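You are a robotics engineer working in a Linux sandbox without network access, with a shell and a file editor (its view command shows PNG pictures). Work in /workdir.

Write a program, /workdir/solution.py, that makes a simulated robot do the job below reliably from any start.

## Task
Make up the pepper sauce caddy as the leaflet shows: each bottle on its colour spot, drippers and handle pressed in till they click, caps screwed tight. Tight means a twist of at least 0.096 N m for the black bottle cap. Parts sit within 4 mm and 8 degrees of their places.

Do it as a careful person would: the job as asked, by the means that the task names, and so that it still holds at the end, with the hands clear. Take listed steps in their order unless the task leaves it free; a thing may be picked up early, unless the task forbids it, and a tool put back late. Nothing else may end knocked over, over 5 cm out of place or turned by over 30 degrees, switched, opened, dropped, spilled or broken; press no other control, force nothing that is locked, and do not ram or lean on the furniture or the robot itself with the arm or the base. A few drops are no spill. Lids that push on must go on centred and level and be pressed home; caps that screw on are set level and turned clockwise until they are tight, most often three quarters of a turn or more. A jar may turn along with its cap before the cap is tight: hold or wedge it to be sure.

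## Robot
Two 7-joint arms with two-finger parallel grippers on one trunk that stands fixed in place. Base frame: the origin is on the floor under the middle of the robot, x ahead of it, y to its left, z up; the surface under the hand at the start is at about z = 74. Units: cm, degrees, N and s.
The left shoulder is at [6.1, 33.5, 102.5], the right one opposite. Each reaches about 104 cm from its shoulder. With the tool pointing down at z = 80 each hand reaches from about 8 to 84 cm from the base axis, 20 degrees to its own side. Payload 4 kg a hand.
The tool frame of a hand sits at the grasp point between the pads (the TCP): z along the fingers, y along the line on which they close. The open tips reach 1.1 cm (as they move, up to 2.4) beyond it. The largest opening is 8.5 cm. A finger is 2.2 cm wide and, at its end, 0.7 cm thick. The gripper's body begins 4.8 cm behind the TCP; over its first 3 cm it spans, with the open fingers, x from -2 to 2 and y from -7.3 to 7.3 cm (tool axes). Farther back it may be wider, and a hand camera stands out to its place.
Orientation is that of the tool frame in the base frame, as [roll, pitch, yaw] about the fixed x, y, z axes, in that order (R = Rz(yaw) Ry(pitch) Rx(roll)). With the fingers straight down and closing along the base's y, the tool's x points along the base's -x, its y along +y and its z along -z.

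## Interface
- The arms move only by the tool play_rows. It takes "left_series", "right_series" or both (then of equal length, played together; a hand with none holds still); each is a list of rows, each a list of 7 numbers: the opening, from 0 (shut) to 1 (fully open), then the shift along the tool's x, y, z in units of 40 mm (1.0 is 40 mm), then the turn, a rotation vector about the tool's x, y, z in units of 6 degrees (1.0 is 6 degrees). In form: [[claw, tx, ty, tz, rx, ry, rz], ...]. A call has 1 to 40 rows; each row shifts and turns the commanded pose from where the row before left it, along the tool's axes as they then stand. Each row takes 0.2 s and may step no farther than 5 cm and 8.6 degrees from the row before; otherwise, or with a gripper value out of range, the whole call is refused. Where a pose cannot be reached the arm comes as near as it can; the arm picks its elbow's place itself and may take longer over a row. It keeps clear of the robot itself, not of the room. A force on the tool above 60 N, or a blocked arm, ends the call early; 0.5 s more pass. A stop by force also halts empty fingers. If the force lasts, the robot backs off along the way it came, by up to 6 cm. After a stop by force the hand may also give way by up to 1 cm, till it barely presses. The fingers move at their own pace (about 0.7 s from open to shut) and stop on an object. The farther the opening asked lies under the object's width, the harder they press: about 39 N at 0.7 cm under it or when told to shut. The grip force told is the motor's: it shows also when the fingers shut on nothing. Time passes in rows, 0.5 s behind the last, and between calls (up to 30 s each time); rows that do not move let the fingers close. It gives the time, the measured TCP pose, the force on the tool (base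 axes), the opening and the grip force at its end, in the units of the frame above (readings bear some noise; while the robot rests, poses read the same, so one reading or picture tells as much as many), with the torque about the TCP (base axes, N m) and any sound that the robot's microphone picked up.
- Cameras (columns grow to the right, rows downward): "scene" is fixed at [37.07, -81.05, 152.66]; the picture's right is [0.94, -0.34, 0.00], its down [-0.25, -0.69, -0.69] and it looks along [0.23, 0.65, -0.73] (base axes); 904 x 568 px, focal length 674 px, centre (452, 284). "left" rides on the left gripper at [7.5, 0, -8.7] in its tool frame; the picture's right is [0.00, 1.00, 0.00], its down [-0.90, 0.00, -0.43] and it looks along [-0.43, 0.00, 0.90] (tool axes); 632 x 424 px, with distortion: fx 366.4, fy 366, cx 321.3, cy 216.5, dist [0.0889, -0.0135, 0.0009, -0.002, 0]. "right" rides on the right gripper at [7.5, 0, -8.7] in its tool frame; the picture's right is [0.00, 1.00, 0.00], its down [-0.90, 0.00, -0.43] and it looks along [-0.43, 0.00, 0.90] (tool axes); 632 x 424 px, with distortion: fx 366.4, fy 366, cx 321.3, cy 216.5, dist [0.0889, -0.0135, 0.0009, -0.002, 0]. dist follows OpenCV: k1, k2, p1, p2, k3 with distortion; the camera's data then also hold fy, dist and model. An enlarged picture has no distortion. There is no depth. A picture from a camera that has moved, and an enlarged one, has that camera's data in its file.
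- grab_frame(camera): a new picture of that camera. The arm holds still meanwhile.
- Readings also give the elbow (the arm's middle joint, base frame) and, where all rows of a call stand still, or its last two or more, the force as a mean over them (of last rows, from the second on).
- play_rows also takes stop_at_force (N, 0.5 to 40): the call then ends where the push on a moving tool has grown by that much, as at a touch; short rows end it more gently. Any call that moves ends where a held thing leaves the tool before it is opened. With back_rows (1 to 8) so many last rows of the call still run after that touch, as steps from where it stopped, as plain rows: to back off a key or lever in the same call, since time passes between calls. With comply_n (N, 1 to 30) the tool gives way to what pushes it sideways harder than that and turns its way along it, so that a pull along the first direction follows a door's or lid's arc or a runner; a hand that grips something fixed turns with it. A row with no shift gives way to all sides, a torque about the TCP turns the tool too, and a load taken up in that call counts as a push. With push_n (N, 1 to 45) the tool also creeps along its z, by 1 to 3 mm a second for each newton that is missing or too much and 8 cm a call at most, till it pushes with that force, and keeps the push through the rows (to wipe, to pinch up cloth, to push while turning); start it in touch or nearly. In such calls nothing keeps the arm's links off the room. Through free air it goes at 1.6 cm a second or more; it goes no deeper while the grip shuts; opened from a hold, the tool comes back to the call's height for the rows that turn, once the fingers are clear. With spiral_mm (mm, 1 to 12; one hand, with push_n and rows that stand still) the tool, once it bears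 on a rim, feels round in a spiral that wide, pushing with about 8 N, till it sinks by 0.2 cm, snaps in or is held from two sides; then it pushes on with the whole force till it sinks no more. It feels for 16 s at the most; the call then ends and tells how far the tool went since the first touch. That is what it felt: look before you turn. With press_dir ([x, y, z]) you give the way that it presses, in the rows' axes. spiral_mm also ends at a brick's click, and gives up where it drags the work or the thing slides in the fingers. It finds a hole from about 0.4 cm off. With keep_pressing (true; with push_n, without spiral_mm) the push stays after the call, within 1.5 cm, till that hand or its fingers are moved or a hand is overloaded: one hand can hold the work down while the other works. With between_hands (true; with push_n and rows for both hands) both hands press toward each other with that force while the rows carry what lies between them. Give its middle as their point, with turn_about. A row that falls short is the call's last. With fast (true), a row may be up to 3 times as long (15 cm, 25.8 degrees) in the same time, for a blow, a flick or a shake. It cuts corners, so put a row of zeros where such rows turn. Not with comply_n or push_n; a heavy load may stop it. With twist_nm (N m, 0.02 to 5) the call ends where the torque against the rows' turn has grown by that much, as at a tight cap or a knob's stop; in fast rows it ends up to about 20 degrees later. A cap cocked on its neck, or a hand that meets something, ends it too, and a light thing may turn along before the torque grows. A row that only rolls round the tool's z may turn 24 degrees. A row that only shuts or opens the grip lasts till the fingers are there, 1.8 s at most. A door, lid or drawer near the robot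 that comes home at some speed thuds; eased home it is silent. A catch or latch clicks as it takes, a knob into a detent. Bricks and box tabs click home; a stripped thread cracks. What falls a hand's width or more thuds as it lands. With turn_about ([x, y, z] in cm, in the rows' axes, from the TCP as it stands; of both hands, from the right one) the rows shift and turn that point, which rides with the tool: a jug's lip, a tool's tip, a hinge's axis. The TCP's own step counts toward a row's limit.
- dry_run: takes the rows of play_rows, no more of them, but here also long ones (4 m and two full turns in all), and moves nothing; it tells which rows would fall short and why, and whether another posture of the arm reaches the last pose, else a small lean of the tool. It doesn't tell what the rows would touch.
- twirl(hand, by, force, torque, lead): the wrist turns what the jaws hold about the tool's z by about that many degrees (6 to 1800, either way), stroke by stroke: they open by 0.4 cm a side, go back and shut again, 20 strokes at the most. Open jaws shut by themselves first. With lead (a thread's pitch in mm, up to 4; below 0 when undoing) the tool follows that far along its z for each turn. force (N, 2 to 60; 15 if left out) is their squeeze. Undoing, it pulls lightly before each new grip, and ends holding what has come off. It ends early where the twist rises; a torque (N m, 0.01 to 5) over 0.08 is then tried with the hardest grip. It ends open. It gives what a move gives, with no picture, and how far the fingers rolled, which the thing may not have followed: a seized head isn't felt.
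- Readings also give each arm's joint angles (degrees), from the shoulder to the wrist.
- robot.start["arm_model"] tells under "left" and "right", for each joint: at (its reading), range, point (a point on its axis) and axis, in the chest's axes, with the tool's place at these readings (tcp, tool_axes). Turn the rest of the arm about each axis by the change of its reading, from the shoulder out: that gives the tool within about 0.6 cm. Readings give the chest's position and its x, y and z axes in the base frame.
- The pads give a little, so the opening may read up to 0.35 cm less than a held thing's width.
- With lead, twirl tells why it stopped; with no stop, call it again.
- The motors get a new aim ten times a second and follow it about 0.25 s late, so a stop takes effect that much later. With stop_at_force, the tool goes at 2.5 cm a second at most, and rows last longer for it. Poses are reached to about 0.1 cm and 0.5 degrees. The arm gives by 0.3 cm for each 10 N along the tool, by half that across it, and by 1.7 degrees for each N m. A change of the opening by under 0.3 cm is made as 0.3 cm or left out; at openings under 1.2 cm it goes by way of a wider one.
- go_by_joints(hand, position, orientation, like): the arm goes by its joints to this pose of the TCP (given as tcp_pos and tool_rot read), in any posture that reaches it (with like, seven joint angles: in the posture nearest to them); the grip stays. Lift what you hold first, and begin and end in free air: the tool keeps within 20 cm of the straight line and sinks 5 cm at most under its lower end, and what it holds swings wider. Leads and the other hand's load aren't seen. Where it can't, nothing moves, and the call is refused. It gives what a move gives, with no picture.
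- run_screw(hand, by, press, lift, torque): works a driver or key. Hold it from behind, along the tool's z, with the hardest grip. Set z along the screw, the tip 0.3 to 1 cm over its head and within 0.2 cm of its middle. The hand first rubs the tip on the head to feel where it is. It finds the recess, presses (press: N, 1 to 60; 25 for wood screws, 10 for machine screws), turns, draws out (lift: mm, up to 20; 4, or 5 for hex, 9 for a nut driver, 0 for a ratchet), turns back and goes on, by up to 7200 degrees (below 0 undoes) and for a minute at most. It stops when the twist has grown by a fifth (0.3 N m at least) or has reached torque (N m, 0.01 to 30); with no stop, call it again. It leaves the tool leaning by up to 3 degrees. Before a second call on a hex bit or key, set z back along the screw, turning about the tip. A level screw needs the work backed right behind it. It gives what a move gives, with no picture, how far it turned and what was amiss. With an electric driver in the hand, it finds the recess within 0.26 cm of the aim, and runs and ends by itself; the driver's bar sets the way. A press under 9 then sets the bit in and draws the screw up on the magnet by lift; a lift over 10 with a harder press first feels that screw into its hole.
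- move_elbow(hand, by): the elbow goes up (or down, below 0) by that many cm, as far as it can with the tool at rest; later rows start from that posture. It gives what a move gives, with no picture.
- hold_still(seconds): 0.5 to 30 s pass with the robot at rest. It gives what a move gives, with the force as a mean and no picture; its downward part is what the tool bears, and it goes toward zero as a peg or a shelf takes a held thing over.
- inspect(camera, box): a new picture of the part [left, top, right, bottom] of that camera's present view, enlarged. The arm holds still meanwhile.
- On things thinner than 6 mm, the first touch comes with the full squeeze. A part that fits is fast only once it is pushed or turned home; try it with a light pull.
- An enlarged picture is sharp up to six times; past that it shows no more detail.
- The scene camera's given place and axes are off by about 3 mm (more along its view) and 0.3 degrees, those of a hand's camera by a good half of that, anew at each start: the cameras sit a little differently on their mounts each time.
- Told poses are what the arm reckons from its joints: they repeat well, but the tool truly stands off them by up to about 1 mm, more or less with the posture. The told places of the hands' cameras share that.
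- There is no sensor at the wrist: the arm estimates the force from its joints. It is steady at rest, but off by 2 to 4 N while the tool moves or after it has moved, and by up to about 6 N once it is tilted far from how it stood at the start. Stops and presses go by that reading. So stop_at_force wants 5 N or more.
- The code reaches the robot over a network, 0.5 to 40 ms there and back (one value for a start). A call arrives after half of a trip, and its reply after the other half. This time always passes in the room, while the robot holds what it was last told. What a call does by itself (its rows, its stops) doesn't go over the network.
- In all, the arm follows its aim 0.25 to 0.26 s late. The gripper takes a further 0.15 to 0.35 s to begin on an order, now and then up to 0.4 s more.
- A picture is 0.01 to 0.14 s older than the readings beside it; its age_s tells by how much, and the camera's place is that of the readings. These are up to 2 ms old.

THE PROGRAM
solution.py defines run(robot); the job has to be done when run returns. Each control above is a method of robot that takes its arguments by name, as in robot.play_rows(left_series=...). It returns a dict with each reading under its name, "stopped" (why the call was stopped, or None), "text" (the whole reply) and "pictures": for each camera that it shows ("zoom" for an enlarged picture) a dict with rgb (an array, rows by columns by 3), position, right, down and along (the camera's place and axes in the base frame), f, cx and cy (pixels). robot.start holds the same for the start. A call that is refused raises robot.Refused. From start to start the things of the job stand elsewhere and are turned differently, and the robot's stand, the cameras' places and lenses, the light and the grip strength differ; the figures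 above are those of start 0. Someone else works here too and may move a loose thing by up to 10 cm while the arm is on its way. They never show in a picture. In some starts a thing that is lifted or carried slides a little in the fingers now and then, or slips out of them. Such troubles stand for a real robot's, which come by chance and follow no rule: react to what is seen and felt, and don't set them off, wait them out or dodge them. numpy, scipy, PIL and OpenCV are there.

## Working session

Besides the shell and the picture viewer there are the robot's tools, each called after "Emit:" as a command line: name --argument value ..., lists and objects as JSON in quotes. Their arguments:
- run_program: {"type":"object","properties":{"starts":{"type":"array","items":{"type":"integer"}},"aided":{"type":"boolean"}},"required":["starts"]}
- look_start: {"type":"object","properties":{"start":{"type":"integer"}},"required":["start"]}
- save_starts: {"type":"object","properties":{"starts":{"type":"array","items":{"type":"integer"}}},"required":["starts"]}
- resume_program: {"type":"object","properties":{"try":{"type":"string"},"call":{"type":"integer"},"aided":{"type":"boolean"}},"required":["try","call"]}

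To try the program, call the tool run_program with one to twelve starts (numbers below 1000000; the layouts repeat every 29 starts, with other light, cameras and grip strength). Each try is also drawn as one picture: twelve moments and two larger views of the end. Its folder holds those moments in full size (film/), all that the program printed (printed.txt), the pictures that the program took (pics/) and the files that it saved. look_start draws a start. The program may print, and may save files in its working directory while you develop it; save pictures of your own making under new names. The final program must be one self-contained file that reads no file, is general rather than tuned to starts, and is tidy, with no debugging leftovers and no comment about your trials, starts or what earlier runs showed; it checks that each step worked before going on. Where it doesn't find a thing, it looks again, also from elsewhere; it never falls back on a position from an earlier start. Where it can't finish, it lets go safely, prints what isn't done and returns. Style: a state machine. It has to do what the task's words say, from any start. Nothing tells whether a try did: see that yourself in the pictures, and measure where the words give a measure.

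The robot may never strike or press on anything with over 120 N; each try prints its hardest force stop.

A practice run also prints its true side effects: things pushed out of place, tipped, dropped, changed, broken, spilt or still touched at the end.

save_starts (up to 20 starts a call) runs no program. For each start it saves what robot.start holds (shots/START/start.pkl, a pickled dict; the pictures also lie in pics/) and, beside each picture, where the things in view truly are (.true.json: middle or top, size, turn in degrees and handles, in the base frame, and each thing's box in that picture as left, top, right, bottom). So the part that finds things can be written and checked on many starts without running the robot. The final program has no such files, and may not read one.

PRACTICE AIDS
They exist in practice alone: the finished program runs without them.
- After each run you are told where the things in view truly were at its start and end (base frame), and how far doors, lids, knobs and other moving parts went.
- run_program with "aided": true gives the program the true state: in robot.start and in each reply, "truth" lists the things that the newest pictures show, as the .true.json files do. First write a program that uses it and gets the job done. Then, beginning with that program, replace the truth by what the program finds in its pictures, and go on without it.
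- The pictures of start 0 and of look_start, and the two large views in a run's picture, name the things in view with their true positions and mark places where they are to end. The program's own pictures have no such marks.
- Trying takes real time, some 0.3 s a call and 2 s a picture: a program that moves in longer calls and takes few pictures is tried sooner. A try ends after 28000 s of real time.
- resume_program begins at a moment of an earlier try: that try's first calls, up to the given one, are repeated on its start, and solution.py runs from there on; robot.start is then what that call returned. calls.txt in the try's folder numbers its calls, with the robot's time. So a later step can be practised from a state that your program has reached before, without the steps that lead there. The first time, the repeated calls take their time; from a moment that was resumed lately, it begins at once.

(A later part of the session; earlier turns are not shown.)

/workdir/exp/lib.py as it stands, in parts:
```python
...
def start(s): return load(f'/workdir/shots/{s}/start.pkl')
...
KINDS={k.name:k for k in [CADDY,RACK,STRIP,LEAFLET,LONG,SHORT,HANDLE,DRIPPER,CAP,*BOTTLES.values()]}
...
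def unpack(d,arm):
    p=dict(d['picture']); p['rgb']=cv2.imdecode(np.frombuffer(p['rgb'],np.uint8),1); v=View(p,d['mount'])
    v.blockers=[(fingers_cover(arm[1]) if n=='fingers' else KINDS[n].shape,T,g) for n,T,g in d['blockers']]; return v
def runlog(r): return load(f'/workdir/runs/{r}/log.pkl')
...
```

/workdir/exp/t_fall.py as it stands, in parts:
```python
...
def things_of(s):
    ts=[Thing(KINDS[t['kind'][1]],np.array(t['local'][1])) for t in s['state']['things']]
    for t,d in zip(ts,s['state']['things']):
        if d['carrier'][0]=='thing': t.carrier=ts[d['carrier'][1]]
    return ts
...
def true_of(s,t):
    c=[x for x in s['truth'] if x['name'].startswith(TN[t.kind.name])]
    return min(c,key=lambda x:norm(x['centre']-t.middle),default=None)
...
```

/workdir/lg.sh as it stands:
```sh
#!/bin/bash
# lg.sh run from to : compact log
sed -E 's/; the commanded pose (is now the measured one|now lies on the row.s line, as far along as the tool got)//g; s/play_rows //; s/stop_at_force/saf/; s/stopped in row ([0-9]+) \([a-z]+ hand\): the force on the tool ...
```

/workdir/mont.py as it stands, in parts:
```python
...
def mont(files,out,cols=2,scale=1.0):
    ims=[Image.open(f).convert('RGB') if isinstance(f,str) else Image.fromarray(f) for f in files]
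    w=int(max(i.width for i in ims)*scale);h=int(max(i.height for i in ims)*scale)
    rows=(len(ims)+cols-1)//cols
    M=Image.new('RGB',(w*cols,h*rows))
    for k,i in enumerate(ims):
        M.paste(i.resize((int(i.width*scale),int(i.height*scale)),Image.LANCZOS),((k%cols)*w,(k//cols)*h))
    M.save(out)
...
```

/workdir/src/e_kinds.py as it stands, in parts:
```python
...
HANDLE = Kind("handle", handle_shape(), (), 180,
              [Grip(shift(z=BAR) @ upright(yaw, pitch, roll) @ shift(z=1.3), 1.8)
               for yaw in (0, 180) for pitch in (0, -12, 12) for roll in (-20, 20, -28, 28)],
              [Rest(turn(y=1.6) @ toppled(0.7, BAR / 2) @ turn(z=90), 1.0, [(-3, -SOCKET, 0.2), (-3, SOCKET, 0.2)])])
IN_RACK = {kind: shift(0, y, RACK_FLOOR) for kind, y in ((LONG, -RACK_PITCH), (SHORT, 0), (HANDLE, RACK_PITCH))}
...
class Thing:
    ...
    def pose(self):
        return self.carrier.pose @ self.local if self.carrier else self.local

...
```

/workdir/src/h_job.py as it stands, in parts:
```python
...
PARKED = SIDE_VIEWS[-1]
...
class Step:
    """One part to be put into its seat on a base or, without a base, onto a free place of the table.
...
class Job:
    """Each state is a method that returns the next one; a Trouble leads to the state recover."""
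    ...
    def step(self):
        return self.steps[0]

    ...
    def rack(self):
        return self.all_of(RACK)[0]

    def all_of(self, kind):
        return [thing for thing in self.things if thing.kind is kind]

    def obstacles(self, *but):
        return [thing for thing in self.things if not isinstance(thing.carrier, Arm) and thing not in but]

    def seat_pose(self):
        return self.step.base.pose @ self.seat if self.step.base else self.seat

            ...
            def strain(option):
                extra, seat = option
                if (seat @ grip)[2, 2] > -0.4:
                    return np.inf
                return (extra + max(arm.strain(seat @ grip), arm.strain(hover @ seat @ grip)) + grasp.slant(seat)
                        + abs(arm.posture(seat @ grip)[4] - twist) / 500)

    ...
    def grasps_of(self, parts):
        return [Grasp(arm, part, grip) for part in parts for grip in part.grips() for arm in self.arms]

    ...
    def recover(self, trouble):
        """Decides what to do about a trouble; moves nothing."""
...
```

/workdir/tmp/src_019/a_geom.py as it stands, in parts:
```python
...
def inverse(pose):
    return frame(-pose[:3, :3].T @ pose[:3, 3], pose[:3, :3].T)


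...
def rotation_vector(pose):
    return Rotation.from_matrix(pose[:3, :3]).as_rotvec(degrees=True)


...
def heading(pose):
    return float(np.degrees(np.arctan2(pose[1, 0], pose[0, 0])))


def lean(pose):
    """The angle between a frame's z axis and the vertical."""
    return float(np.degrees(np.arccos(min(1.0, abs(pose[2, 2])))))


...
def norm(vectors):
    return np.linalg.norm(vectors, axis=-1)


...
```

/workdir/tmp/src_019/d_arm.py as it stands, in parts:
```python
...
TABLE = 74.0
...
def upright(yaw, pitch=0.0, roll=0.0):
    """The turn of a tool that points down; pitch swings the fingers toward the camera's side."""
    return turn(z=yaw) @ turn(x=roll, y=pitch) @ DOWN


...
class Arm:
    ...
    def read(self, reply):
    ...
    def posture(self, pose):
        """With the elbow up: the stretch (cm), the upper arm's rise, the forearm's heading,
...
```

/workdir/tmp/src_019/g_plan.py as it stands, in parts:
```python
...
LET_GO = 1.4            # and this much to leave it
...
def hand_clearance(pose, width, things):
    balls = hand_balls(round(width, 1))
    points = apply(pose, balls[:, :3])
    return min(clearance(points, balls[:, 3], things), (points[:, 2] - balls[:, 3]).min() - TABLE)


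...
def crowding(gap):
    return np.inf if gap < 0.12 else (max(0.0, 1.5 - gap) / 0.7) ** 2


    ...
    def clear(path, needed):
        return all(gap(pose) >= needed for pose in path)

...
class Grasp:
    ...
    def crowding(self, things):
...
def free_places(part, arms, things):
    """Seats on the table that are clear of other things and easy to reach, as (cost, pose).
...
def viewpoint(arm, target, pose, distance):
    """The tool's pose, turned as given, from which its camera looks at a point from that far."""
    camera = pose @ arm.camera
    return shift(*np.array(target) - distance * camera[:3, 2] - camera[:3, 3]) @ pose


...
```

```bash
cd /workdir && f(){ ./lg.sh $1 1 999 ${2:-170} | grep "TROUBLE\|FORCED\|plan ==\|search found\|dry_run" ; }; f 019_start1 | uniq -f2 | tail -42; cat exp/t_fall.py
```

```text
[24 36s] plan == caddy brought nearer: left lean 0 at [53.32 -12.86] -> [46. -6. 74.] up [0. 0 1.] lean 0
[44 77s] plan == long divider: left lean 0 at [63.24 13.41]
[62 104s] plan == short divider: left lean 0 at [67.74 13.5 ]
[85 137s] plan == brown bottle: left lean 0 at [53.62 5.57]
[94 149s] FORCED DROP 2 at [52.3 3.85 82.81]
[94 149s] TROUBLE the brown bottle was dropped
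[108 170s] search found brown bottle at [59.2 12.79 76.74] up [0.7 -0.72 0.05] true brown sau d[-0.1 0.11 0.06] tilt88
[108 170s] plan == brown bottle set down: left lean 18 at [54.24 10.2 ] -> [53. 12. 76.7] up [0.71 -0.71 0 ] lean 15
[124 212s] plan == brown bottle set down: right lean 45 at [53. 12.] -> [52. 12. 74.] up [0. 0 1.] lean 45
[144 250s] plan == brown bottle: right lean 0 at [52. 12.]
[164 277s] plan == green bottle: right lean 24 at [78.29 0.58]
[173 291s] FORCED DROP 3 at [78.57 0.57 86.21]
[173 291s] TROUBLE the green bottle was dropped
[187 308s] search found green bottle at [78.7 0.46 79.6 ] up [0. 0 1.] true green sau d[-0.2 0.24 0 ] tilt0
[187 308s] plan == green bottle: right lean 24 at [78.7 0.46]
[212 357s] plan == dripper of the brown bottle: right lean 0 at [72.46 -17.21]
[221 371s] FORCED DROP 2 at [72.57 -17.06 88.94]
[221 371s] TROUBLE the dripper was dropped
[235 396s] search found dripper at [75.07 -14.57 74.84] up [0.14 0.14 -0.98] true white dri d[-0.17 0.27 0.16] tilt152
[235 396s] plan == dripper of the brown bottle: right lean 0 at [60.44 -52.25]
[258 434s] plan == cap of the brown bottle: right lean 0 at [54.74 -27.52]
[267 448s] FORCED DROP 3 at [54.67 -27.5 91.33]
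[267 448s] TROUBLE the cap was dropped
[281 468s] search found cap at [74.61 -16.87 75.96] up [1. 0.03 -0.05] true black bot d[-0.01 -0.03 -0.46] tilt90
[281 468s] plan == cap of the brown bottle: right lean 0 at [67.59 -3.16]
[317 582s] plan == handle: left lean 20 at [72.24 13.58]
[328 600s] FORCED DROP 3 at [72.42 13.65 87.75]
[328 600s] TROUBLE the handle was dropped
[342 621s] search found handle at [74.53 19.18 76.85] up [0.01 -0.97 -0.24] true caddy han d[0.27 0.22 -0.15] tilt105
[342 621s] plan == handle set down: left lean 15 at [66.94 19.21] -> [46. 22.52 74.49] up [0. -1. 0.03] lean 30
[358 669s] plan == handle set down: left lean 0 at [46. 22.52] -> [55.52 15. 74.49] up [0. -1. 0.03] lean 0
[375 698s] plan == handle set down: left lean 0 at [55.52 15. ] -> [55.52 15. 74.49] up [0. -1. 0.03] lean 0
[544 915s] TROUBLE no clear grip on the handle
exec(open('/workdir/exp/lib.py').read())
import os
def cases(prefix):
    for d in sorted(glob.glob(f'/workdir/runs/{prefix}*')):
        L=runlog(os.path.basename(d))
        for i,s in enumerate(L['surveys'] or []):
            if s['lost']: yield os.path.basename(d),i,s
def things_of(s):
    ts=[Thing(KINDS[t['kind'][1]],np.array(t['local'][1])) for t in s['state']['things']]
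    for t,d in zip(ts,s['state']['things']):
        if d['carrier'][0]=='thing': t.carrier=ts[d['carrier'][1]]
    return ts
TN={'long divider':'long pale','short divider':'short dark','handle':'caddy handle','cap':'black','dripper':'white',**{c+' bottle':c for c in COLOURS},'caddy':'gift'}
def true_of(s,t):
    c=[x for x in s['truth'] if x['name'].startswith(TN[t.kind.name])]
    return min(c,key=lambda x:norm(x['centre']-t.middle),default=None)
def crop(v,p,items=(),half=75,scale=2):
    im=draw(v,items,scale); u=(v.project(np.array(p,float))*scale).astype(int); h=half*scale
    im=np.pad(im,((h,h),(h,h),(0,0))); u=np.clip(u,0,np.array(im.shape[1::-1])-2*h)
    return im[u[1]:u[1]+2*h,u[0]:u[0]+2*h]
```

```bash
cd /workdir && cat > exp/sim.py <<'EOF'
"planner harness: jobs from logged snapshots, with perfect execution"
exec(open('/workdir/exp/t_fall.py').read())
import time
class R:
    class Refused(Exception): pass
WARN=[]
def follow(a,path,**o):
    for p,q in zip([a.aim]+path,path):
        d=inverse(p)@q; assert norm(d[:3,3])<5 and norm(rotation_vector(d))<8.6,(norm(d[:3,3]),norm(rotation_vector(d)))
    tw=np.array([a.posture(p) for p in path])
    if tw[:,0].max()>a.reach+.6 or tw[:,3].max()>115 or tw[:,3].min()<8 or tw[:,0].min()<30 or (np.abs(tw[min(2,len(tw)-1):,4]).max()>160): WARN.append(f"!path s{tw[:,0].min():.0f}-{tw[:,0].max():.0f} b{tw[:,3].min():.0f}-{tw[:,3].max():.0f} t{np.abs(tw[:,4]).max():.0f}")
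    a.aim=a.pose=path[-1]; a.joints=[0,20,0,80,0,80,-a.roll_sense*a.posture(a.pose)[4]]
    a.clicks+=("push_n" in o); a.twist+=.1; a.stopped=None; a.width=a.opening if not a.held else a.held_width; return True
Arm.can_follow=lambda a,p:True; Arm.follow=follow; Arm.unwind=lambda a,p:None; Arm.calibrate=lambda a:None; Arm.twist=0; Arm.look=lambda a,p=None:None; Arm.call=lambda *a,**k:None
def so(a,w): a.opening=w; a.width=max(w,JOB[0].grasp.width if JOB[0].grasp else 0)
Arm.set_opening=so
Job.sight=lambda j,t,s,p=None:(1,t.pose); Job.sight_load=lambda j,w=0:(1,j.arm.held.local)
Job.search=lambda j:j.carry if j.arm.held else j.resume
JOB=[None]; _ST={}
def job_of(snap,s=0):
    if s not in _ST: _ST[s]=start(s)
    r=R(); r.start=_ST[s]; j=JOB[0]=Job(r); j.things=things_of(dict(state=snap))
    def back(v):
        t,x=v
        return j.things[x] if t=='thing' else KINDS[x] if t=='kind' else np.array(x) if t=='array' else x
    for d in snap['steps']:
        st=Step('',None); st.__dict__.update({k:back(v) for k,v in d.items()}); j.steps.append(st)
    for a in j.arms:
        x,y,yaw,pitch,dist=PARKED; a.aim=a.pose=viewpoint(a,(x,a.outward*y,TABLE),upright(a.outward*yaw,pitch),dist); a.joints=[0,20,0,80,0,80,-a.roll_sense*a.posture(a.pose)[4]]
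    return j
def play(j,quiet=True):
    "runs till the first real step is done; gives (done, story)"
    story=[]; n=sum(not s.is_detour for s in j.steps); state=j.plan; WARN.clear()
    while state and sum(not s.is_detour for s in j.steps)==n and state not in (j.finish,j.give_up,j.report):
        try:
            name=state.__name__; t=time.time(); state=state()
            if name=='plan' and state.__name__=='approach':
                g=j.grasp; sp=j.seat_pose()
                story.append(f"{g.arm.side[0]}{lean(g.thing.pose@g.grip):.0f}>{lean(sp@g.grip):.0f}"+("=" if not j.step.is_detour else "R" if j.step.base else "U" if sp[2,2]>.9 else "L")+f"({time.time()-t:.0f}s)")
            if name=='drag': story.append('drag')
        except Trouble as e:
            story.append(f"[{str(e)[:22]}]")
            with contextlib.redirect_stdout(None): state=j.recover(e)
        story+=WARN; WARN.clear()
    return sum(not s.is_detour for s in j.steps)<n,story
EOF
cat > /tmp/t.py <<'EOF'
exec(open('/workdir/exp/sim.py').read())
for r,k in (('019_start2',-2),('019_start4',-2),('019_start1',-2)):
    L=runlog(r); j=job_of(L['states'][k][1],int(r[9:])); st=j.step; part=[t for t in j.all_of(st.kind)][0]
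    print(r,part.kind.name,part.pose[:3,3],'z axis',part.pose[:3,2])
    t0=time.time(); seats=free_places(part,j.arms,j.obstacles(part)); print('places',time.time()-t0)
    up=[(c,s) for c,s in seats if s[2,2]>.9]; print([(round(c,1),tuple(s[:2,3]),round(heading(s))) for c,s in up][:4])
    if part.kind is HANDLE: up=[(0,j.rack.pose@IN_RACK[HANDLE]@t) for t in HANDLE.turns]; print('rack',j.rack.pose[:3,3],heading(j.rack.pose))
    for g in j.grasps_of([part]):
        if not any((s@g.grip)[2,2]<-.4 for c,s in up): continue
        at=part.pose@g.grip
        print(g.arm.side,f"lean {lean(at):.0f} post",np.round(g.arm.posture(at)),f"strain {g.strain():.1f} crowd {g.crowding(j.obstacles()):.1f} seat",[round(g.arm.strain(s@g.grip),1) for c,s in up][:12], round(hand_clearance(up[0][1]@g.grip,g.width+LET_GO,j.obstacles(part)),2))
EOF
python3 /tmp/t.py | cut -c1-190
```

```text
019_start2 brown bottle [57.  42.  76.1] z axis [-1.  0.  0.]
places 0.45928263664245605
[(np.float64(0.2), (np.float64(54.0), np.float64(42.0)), -180), (np.float64(0.2), (np.float64(54.0), np.float64(42.0)), -150), (np.float64(0.2), (np.float64(54.0), np.float64(42.0)), -120), 
right lean 60 post [78. -8. 77. 75. 90.] strain inf crowd inf seat [inf, inf, inf, inf, inf, inf, inf, inf, inf, inf, inf, inf] 4.78
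left lean 60 post [ 22.  18.  26.  98. -17.] strain inf crowd inf seat [inf, inf, 0.8, 0.7, 1.3, inf, inf, inf, inf, 1.0, 0.5, 1.6] 4.78
right lean 45 post [ 79.  -3.  73.  76. 100.] strain inf crowd 1.8 seat [inf, inf, inf, inf, inf, inf, inf, inf, inf, inf, inf, inf] 4.53
left lean 45 post [24. 39. 21. 60. -6.] strain inf crowd 1.8 seat [inf, inf, inf, 1.5, 1.6, inf, inf, inf, inf, 1.5, inf, inf] 4.53
right lean 30 post [ 81.   1.  69.  80. 109.] strain inf crowd 1.6 seat [inf, inf, inf, inf, inf, inf, inf, inf, inf, inf, inf, inf] 4.29
left lean 30 post [31. 51. 16. 23.  5.] strain inf crowd 1.6 seat [inf, inf, inf, inf, inf, inf, inf, inf, inf, inf, inf, inf] 4.29
right lean 30 post [ 81.   1.  69.  80. -71.] strain inf crowd 1.6 seat [inf, inf, inf, inf, inf, inf, inf, inf, inf, inf, inf, inf] 1.12
left lean 30 post [  31.   51.   16.   23. -175.] strain inf crowd 1.6 seat [inf, inf, 0.0, 0.0, 0.0, inf, inf, inf, inf, 0.0, 0.0, 0.0] 1.12
right lean 45 post [ 79.  -3.  73.  76. -80.] strain inf crowd 1.8 seat [inf, inf, inf, inf, inf, inf, inf, inf, inf, inf, inf, inf] 4.53
left lean 45 post [ 24.  39.  21.  60. 174.] strain inf crowd 1.8 seat [inf, inf, 0.0, 0.0, 0.0, 0.3, inf, inf, 0.0, 0.0, 0.0, 0.0] 4.53
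right lean 60 post [ 78.  -8.  77.  75. -90.] strain inf crowd 2.2 seat [inf, inf, inf, inf, inf, inf, inf, inf, inf, inf, inf, inf] 4.78
left lean 60 post [ 22.  18.  26.  98. 163.] strain inf crowd 2.2 seat [inf, inf, 0.4, 0.0, 0.0, 0.0, 0.0, 0.0, 0.0, 0.0, 0.0, 1.0] 4.78
019_start4 long divider [64.2 36.  79.9] z axis [-1.  0.  0.]
places 0.7954709529876709
[(np.float64(0.9), (np.float64(60.0), np.float64(39.0)), -180), (np.float64(0.5), (np.float64(62.0), np.float64(42.0)), -150), (np.float64(0.3), (np.float64(62.0), np.float64(36.0)), -120), 
right lean 60 post [75. -2. 69. 71. 99.] strain inf crowd inf seat [inf, inf, inf, inf, inf, inf, inf, inf, 2.0, inf, inf, inf] 2.09
left lean 60 post [27. 43.  6. 68. -1.] strain inf crowd inf seat [inf, inf, 1.4, 0.6, 0.5, 2.3, inf, inf, 0.3, 0.6, 1.3, inf] 2.09
right lean 45 post [ 77.   3.  65.  75. 110.] strain inf crowd inf seat [inf, inf, inf, inf, inf, inf, inf, inf, inf, 1.9, inf, inf] 1.06
left lean 45 post [32. 56.  5. 30.  2.] strain inf crowd inf seat [inf, inf, inf, 1.0, 1.6, inf, inf, inf, 1.6, 1.0, 2.0, inf] 1.06
right lean 30 post [ 80.   7.  61.  82. 119.] strain inf crowd 0.0 seat [inf, inf, inf, inf, inf, inf, inf, inf, inf, 1.3, inf, inf] -1.81
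left lean 30 post [ 40.  59.   4.   3. 142.] strain inf crowd 0.0 seat [inf, inf, inf, 1.2, inf, inf, inf, inf, inf, 1.3, inf, inf] -1.81
right lean 30 post [ 80.   7.  61.  82. -61.] strain inf crowd 0.0 seat [inf, inf, inf, inf, inf, inf, inf, inf, 2.5, 1.3, inf, inf] -1.88
left lean 30 post [ 40.  59.   4.   3. -38.] strain inf crowd 0.0 seat [inf, inf, inf, 0.0, 0.0, 0.0, inf, inf, 0.0, 0.0, inf, inf] -1.88
right lean 45 post [ 77.   3.  65.  75. -70.] strain inf crowd 0.0 seat [inf, inf, inf, inf, inf, inf, inf, inf, inf, 1.9, inf, inf] -0.29
left lean 45 post [  32.   56.    5.   30. -178.] strain inf crowd 0.0 seat [inf, inf, inf, 0.0, 0.0, 0.0, inf, inf, 0.0, 0.0, 0.7, inf] -0.29
right lean 60 post [ 75.  -2.  69.  71. -81.] strain inf crowd inf seat [inf, inf, inf, inf, inf, inf, inf, inf, inf, inf, inf, inf] 2.09
left lean 60 post [ 27.  43.   6.  68. 179.] strain inf crowd inf seat [inf, inf, 0.0, 0.0, 0.0, 1.4, inf, inf, 0.0, 0.0, 0.0, 1.7] 2.09
019_start1 handle [55.52 15.   74.49] z axis [-1.    0.    0.03]
places 3.1682724952697754
[]
rack [67.74 13.5  74.  ] -88.91013356353994
right lean 60 post [44. 28. 76. 58. 11.] strain 8.2 crowd inf seat [inf, inf] 8.15
left lean 60 post [ 30.  27. -69.  68.  18.] strain inf crowd inf seat [1.1, inf] 8.15
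right lean 45 post [44. 37. 69. 41. 28.] strain 4.6 crowd inf seat [0.2, inf] 7.93
left lean 45 post [ 30.  40. -59.  47.   4.] strain inf crowd inf seat [inf, inf] 7.93
right lean 30 post [47. 42. 62. 30. 62.] strain 2.5 crowd inf seat [0.0, inf] 7.72
left lean 30 post [ 34.  49. -49.  24. -23.] strain inf crowd inf seat [inf, inf] 7.72
right lean 30 post [  47.   42.   62.   30. -118.] strain 2.8 crowd inf seat [0.0, inf] 7.14
left lean 30 post [ 34.  49. -49.  24. 157.] strain inf crowd inf seat [0.0, inf] 7.14
right lean 45 post [  44.   37.   69.   41. -152.] strain inf crowd inf seat [0.3, inf] 7.93
left lean 45 post [  30.   40.  -59.   47. -176.] strain inf crowd inf seat [inf, inf] 7.93
right lean 60 post [  44.   28.   76.   58. -169.] strain inf crowd inf seat [inf, inf] 8.15
left lean 60 post [  30.   27.  -69.   68. -162.] strain inf crowd inf seat [inf, inf] 8.15
right lean 60 post [58. 21. 80. 60. 39.] strain 8.2 crowd inf seat [0.0, inf] 8.15
left lean 60 post [ 19.   8. -48. 103.  40.] strain inf crowd inf seat [0.1, inf] 8.15
right lean 45 post [58. 28. 75. 49. 57.] strain 4.6 crowd inf seat [0.3, inf] 7.93
left lean 45 post [ 19.  33. -36.  72.  19.] strain inf crowd inf seat [1.3, inf] 7.93
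right lean 30 post [60. 30. 68. 45. 84.] strain 2.0 crowd inf seat [0.9, inf] 7.72
left lean 30 post [ 25.  50. -26.  33.   3.] strain inf crowd inf seat [inf, inf] 7.72
right lean 30 post [ 60.  30.  68.  45. -96.] strain 2.0 crowd inf seat [0.0, inf] 6.35
left lean 30 post [  25.   50.  -26.   33. -177.] strain inf crowd inf seat [0.0, inf] 6.35
right lean 45 post [  58.   28.   75.   49. -123.] strain 5.0 crowd inf seat [0.3, inf] 7.93
left lean 45 post [  19.   33.  -36.   72. -161.] strain inf crowd inf seat [1.3, inf] 7.93
right lean 60 post [  58.   21.   80.   60. -141.] strain 9.5 crowd inf seat [0.8, inf] 8.15
left lean 60 post [  19.    8.  -48.  103. -140.] strain inf crowd inf seat [1.0, inf] 8.15
```

```bash
cd /workdir && f(){ ./lg.sh $1 1 999 ${2:-165} | grep "TROUBLE\|FORCED\|plan ==\|search found\|dry_run\|see short\|see rack" | sed -n '/FORCED/,$p' | sed 's/ divider//; s/true short dar/T/'; }; f 019_start0 | head -24; echo; f 019_start3 | sed -n 1,22p
```

```text
[75 122s] FORCED DROP 2 at [77.64 18.4 88.19]
[75 122s] TROUBLE the short was dropped
[89 136s] search found short at [85.7 20.76 74.24] up [0 -1. -0.05] T d[0.2 -0.06 0.16] tilt90
[89 136s] plan == short: left lean 87 at [83.52 20.5 ]
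[89 136s] TROUBLE the short lies out of reach
[102 160s] search found short at [77.5 18.05 76.6 ] up [0. 0 1.] true divider r d[0.1 0.25 -1.4 ] tilt0
[102 160s] plan == short: left lean 0 at [77.5 18.05]
[105 180s] #9 see short sup 0.61 [-0.94 -0.54 -0.04 0.13 0 0.2 ] true divider r d[0.7 -0.65 -0.36] yaw-0 tilt0
[108 186s] TROUBLE the fingers closed to 0.0 cm on the short
[122 203s] TROUBLE the rack is not where it was
[154 263s] search found rack at [81.81 18.68 75.2 ] up [0. 0 1.] T d[4.09 2.02 -0.8 ] tilt90; found short at [72.8 17.57 75.98] up [-0.01 0.26 -
[154 263s] plan == short set down: left lean 47 at [72.23 17.55] -> [53.91 7.1 79.34] up [1. 0 0.] lean 45
[157 298s] #10 see short sup 0.51 [-0.63 -0.02 4.42 -177.71 -0.06 1.45] T d[12.51 3.74 0.17] yaw3 tilt90
[157 298s] plan == short: left lean 16 at [73.39 16.96]
[160 305s] #11 see short sup 0.85 [0.12 0.05 0.04 0 0. 0.04] T d[12.58 3.63 0.15] yaw3 tilt90
[164 310s] TROUBLE the fingers closed to 0.0 cm on the short
[178 324s] search found short at [72.59 18.45 77.65] up [0 -0.2 0.98] T d[13.31 2.25 -3.25] tilt90
[178 324s] plan == short: left lean 16 at [72.14 18.43]
[198 377s] search found short at [70.33 17.54 75.33] up [0.02 0.17 0.99] true green sau d[-12.13 -0.64 4.27] tilt0
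[198 377s] plan == short: left lean 15 at [70.7 17.5]
[201 397s] #12 see short sup 0.60 [-0.48 -0.05 4.55 -180. 0.42 0 ] true green sau d[-11.69 -1.15 -3.64] yaw16 tilt0
[201 397s] plan == short set down: right lean 45 at [69.89 18.05] -> [55.1 4.09 79.34] up [1. 0 0.] lean 45
[207 418s] #13 see short sup 0.77 [0.17 -0.08 4.22 178.85 -0.11 -0.21] true green sau d[-12.48 -0.91 0.51] yaw16 tilt0
[207 418s] plan == short: left lean 14 at [70.68 17.81]

[52 87s] FORCED DROP 2 at [56.7 20.55 86.14]
[52 87s] TROUBLE the long was dropped
[66 108s] search found long at [56.75 20.6 76.6 ] up [0. 0 1.] true long pale d[0.05 0 0 ] tilt0
[66 108s] plan == long: left lean 10 at [56.75 20.6 ]
[89 154s] plan == short: left lean 0 at [60.54 23.02]
[92 157s] #9 see short sup 0.59 [-0.04 0.14 -0.01 -0.08 0 0.16] T d[-0.13 -0.13 0.01] yaw-0 tilt0
[99 170s] FORCED DROP 3 at [59.85 20.17 86.23]
[99 170s] TROUBLE the short was dropped
[113 191s] search found short at [60.42 23.63 77.17] up [0 -0.03 1. ] true divider r d[0.18 -0.53 -1.97] tilt0
[113 191s] plan == short: left lean 2 at [60.36 23.59]
[133 249s] search found short at [54.3 18.02 75.21] up [0.04 -0.06 1. ] true divider r d[0.3 -0.62 -0.01] tilt0
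[133 249s] plan == short: left lean 4 at [54.36 18.17]
[137 273s] #10 see short sup 0.49 [-1.79 -0.11 4.47 180. 0.18 0 ] true divider r d[-0.79 0.9 -3.41] yaw-1 tilt0
[137 273s] plan == short set down: right lean 13 at [55.39 16.5 ] -> [46. 15. 78.4] up [0. 0 -1.] lean 15
[142 300s] #11 see short sup 0.73 [1.49 -0.13 4.25 177.94 0.69 -0.98] true divider r d[0.09 -0.49 0.78] yaw-0 tilt1
[142 300s] plan == short: right lean 6 at [54.51 17.89]
[145 307s] #12 see short sup 0.66 [-2.1 -0.14 4.55 -180. 0.5 0 ] true divider r d[-0.95 1.66 -3.65] yaw-0 tilt0
[145 307s] plan == short set down: right lean 6 at [55.65 15.84] -> [46. 15. 78.4] up [0. 0 -1.] lean 0
[148 321s] #13 see short sup 0.77 [-0.31 0.19 4.24 178.4 -0.11 -0.14] true divider r d[-1.5 1.38 0.57] yaw-0 tilt0
[148 321s] plan == short: right lean 8 at [56.2 16.12]
[151 322s] #14 see short sup 0.69 [0.31 0.14 0.08 0 0 0.01] true divider r d[-1.2 1.22 0.49] yaw-0 tilt0
[154 327s] TROUBLE the fingers closed to 0.0 cm on the short
```

```bash
cd /workdir && cat > /tmp/t.py <<'EOF'
exec(open('/workdir/exp/t_fall.py').read())
ims=[]
for r,k in (('019_start0',2),('019_start3',2)):
    s=runlog(r)['surveys'][k]; ts=things_of(s); t=ts[s['lost'][-1]]; tr=true_of(s,t)
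    print(r,t.kind.name,t.middle,tr and tr['centre'],len(s['views']))
    ims+=[unpack(*v).rgb.astype(np.uint8) for v in s['views'][:4]]
mont(ims,'/workdir/tmp/a.png',4,.62)
EOF
python3 /tmp/t.py; grep locate runs/019_start0/log.txt | head -3;  grep locate runs/019_start3/log.txt | head -3; cat src/f_find.py
```

```text
019_start0 short divider [85.7  20.76 74.24] [85.9, 20.7, 74.4] 4
019_start3 short divider [59.26 19.78 88.32] [66.9, 30.4, 75.8] 4
[89 136s]     locate 0.09 0.08 0.16 0.07 0.04 0.07 0.07 0.09 0.05 0.03 0.02 0.11 0.03 0.07 0.01 0.03 0.06 0.17 0.09 0.16 0.17
[102 160s]     locate 0.28 0.31 0.11 0.20 0.22 0.13 0.10 0.09 0.00 0.23 0.31 0.15 0.09 0.05 0.00 0.05 0.00 0.28 0.19 0.28 0.31
[154 263s]     locate 0.01 0.22 0.23 0.26 0.22 0.20 0.22 0.22 0.20 0.29 0.23 0.17 0.19 0.15 0.16 0.19 0.15 0.29 0.29 0.15 0.19
[66 108s]     locate 0.19 0.05 0.05 0.06 0.06 0.05 0.04 0.04 0.04 0.04 0.04 0.05 0.04 0.04 0.04 0.03 0.00 0.06 0.05 0.04 0.03
[113 191s]     locate 0.16 0.19 0.13 0.19 0.13 0.12 0.06 0.06 0.07 0.08 0.07 0.18 0.06 0.06 0.08 0.07 0.13 0.19 0.14 0.19 0.18
[133 249s]     locate 0.00 0.18 0.21 0.21 0.19 0.18 0.23 0.19 0.22 0.19 0.19 0.26 0.20 0.19 0.19 0.16 0.19 0.26 0.24 0.15 0.17


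# ----------------------------------------------------------------------------
# Finding things in wide pictures of the table
# ----------------------------------------------------------------------------

# Colours as measured against the table's: log red / green, log blue / green, and the spread of each.
TINTS = {"grey": (0.39, 0.02, 0.12, 0.1), "cedar": (0.79, -0.32, 0.12, 0.14), "pine": (0.63, -0.36, 0.1, 0.14),
         "red": (1.45, -0.08, 0.36, 0.2), "brown": (0.68, -0.1, 0.2, 0.14), "yellow": (0.58, -1.4, 0.16, 0.55),
         "green": (-0.03, -0.75, 0.18, 0.32)}


class Survey:
    """Searches several views for a kind's marks; what has been found is left out of later searches."""

    STEP = 0.4
    XS, YS = np.arange(24, 100, STEP), np.arange(-64, 64, STEP)

    def __init__(self, views):
        self.views, self.cache = [view.seen_from(np.eye(4)) for view in views], {}
        self.looks = [self.looks_of(view) for view in views]
        self.unexplained = [np.ones(view.rgb.shape[:2], np.uint8) for view in views]
        for view, mask in zip(views, self.unexplained):
            for shape, pose, _ in view.blockers:
                self.blank(view, mask, shape, pose)

    @staticmethod
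    def looks_of(view):
        """For each look, how well each pixel matches it."""
        top = lattice(np.arange(30, 85, 1.5), np.arange(-55, 55, 1.5), [TABLE])
        table = np.median(view.sample(view.project(top[view.sees(top)])[None])[0], 0)
        ratio = np.log((cv2.GaussianBlur(view.rgb, (0, 0), 0.8) + 4) / (table + 4))
        red, blue, light = ratio[..., 0] - ratio[..., 1], ratio[..., 2] - ratio[..., 1], ratio.mean(2)
        looks = {name: np.exp(-0.5 * (((red - a) / da) ** 2 + ((blue - b) / db) ** 2) ** 2 / 3)
                 for name, (a, b, da, db) in TINTS.items()}
        looks["solid"] = np.clip(np.maximum((np.hypot(red, blue) - 0.1) / 0.15, (-0.7 - light) / 0.3), 0, 1)
        looks["white"] = looks["grey"] * np.clip((light + 0.05) / 0.25, 0, 1)
        looks["black"] = np.maximum(looks["grey"] * np.clip(-light / 0.3, 0, 1), np.clip((-0.9 - light) / 0.3, 0, 1))
        return looks

    @staticmethod
    def blank(view, mask, shape, pose):
        for cloud in shape.clouds(5):
            hull = cv2.convexHull(np.rint(view.project(apply(pose, cloud))).astype(np.int32))
            cv2.fillConvexPoly(mask, hull, 0)
            cv2.polylines(mask, [hull], True, 0, 5)

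    def explain(self, thing):
        for view, mask in zip(self.views, self.unexplained):
            self.blank(view, mask, thing.kind.shape, thing.pose)
            view.blockers.append((thing.kind.shape, thing.pose, 0.1))

    def evidence(self, look, height):
        """A map of how well the views agree on that look at that height over the table."""
        if height not in self.cache:
            points = np.stack(np.broadcast_arrays(self.XS[:, None], self.YS, TABLE + height), -1)
            self.cache[height] = [view.project(points).astype(np.float32) for view in self.views]
        name = "solid" if look == "clear" else look
        values, seen = (np.array([cv2.remap(image, pixels, None, cv2.INTER_LINEAR)
                                  for image, pixels in zip(images, self.cache[height])])
                        for images in ([looks[name] for looks in self.looks], self.unexplained))
        if name != "solid":
            return (values * seen).sum(0) / (seen.sum(0) + 0.3)
        hull = np.where(seen.any(0), np.where(seen, values, 1).min(0), 0.3)
        return 1 - hull if look == "clear" else hull

    def places(self, kind, count):
        """The best few places for a kind by its marks, as (score, pose)."""
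        maps = [self.evidence(look, points[0, 2]).astype(np.float32) for look, points in kind.marks]
        yaws = np.arange(0, kind.period or 1, 4.0 if kind.radius > 5 else 10.0)
        best, best_yaw = np.zeros((2, len(self.XS), len(self.YS)))
        for yaw in yaws:
            score = 1.0
            for evidence, (look, points) in zip(maps, kind.marks):
                cells = np.rint(apply(turn(z=yaw), points)[:, :2] / self.STEP).astype(int)
                half = np.abs(cells).max()
                kernel = np.zeros((2 * half + 1,) * 2, np.float32)
                np.add.at(kernel, tuple((cells + half).T), 1 / len(cells))
                share = cv2.filter2D(evidence, -1, kernel, borderType=cv2.BORDER_REPLICATE)
                score = score * (share ** 2 if look == "clear" else share)
            best, best_yaw = np.maximum(best, score), np.where(score > best, yaw, best_yaw)
        smooth, found = cv2.GaussianBlur(best, (0, 0), 0.8), []
        for _ in range(count):
            i, j = np.unravel_index(smooth.argmax(), smooth.shape)
            found.append((float(best[i, j]), shift(self.XS[i], self.YS[j], TABLE) @ turn(z=best_yaw[i, j])))
            cv2.circle(smooth, (int(j), int(i)), int(min(kind.radius + 0.8, 4) / self.STEP), 0, -1)
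        return found

    def refine(self, kind, pose):
        """Fits a kind's edges near a pose on the table; gives the support and the pose."""
        def pose_of(n):
            return pose @ shift(n[0], n[1]) @ turn(z=n[2])
        spread = [0.3, 0.3, min(8.0, 25 / kind.radius) if kind.period else 1e-3]
        numbers, support, _ = fit_edges(self.views, kind.shape, pose_of, spread, 0.06)
        return support, pose_of(numbers)

    def find(self, kind):
        """The pose of the likeliest thing of this kind that is not yet explained, if there is one."""
        places = self.places(kind, 3)
        turns = (0, -25, 25) if kind.period == 90 else (0, 180) if kind is RACK else (0,)
        fits = [(score, *self.refine(kind, pose @ turn(z=by))) for score, pose in places for by in turns
                if score >= max(0.2, 0.6 * places[0][0])]
        _, support, pose = max(fits, key=lambda fit: fit[0] * fit[1], default=(0, 0, None))
        return pose if support > 0.3 else None

    def spots(self, caddy):
        """Where each colour's spot lies in the caddy."""
        cells = [np.array([x, y, FLOOR]) for x, y in mirrored(CELL, CELL)]
        match = np.zeros((len(cells), len(COLOURS)))
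        for (i, cell), (j, colour) in itertools.product(enumerate(cells), enumerate(COLOURS)):
            points = apply(caddy.pose, cell + circle(0.5, 0.15))
            values = [view.sample(view.project(points)[None], looks[colour])[0][view.sees(points)]
                      for view, looks in zip(self.views, self.looks)]
            match[i, j] = np.concatenate(values + [[0]]).mean()
        order = max(itertools.permutations(range(len(cells))), key=lambda o: match[o, range(len(o))].sum())
        if np.sort(match[order, range(len(order))])[1] < 0.3:
            raise Trouble("the colour spots are not plain to see")
        return {colour: cells[i] for colour, i in zip(COLOURS, order)}
```

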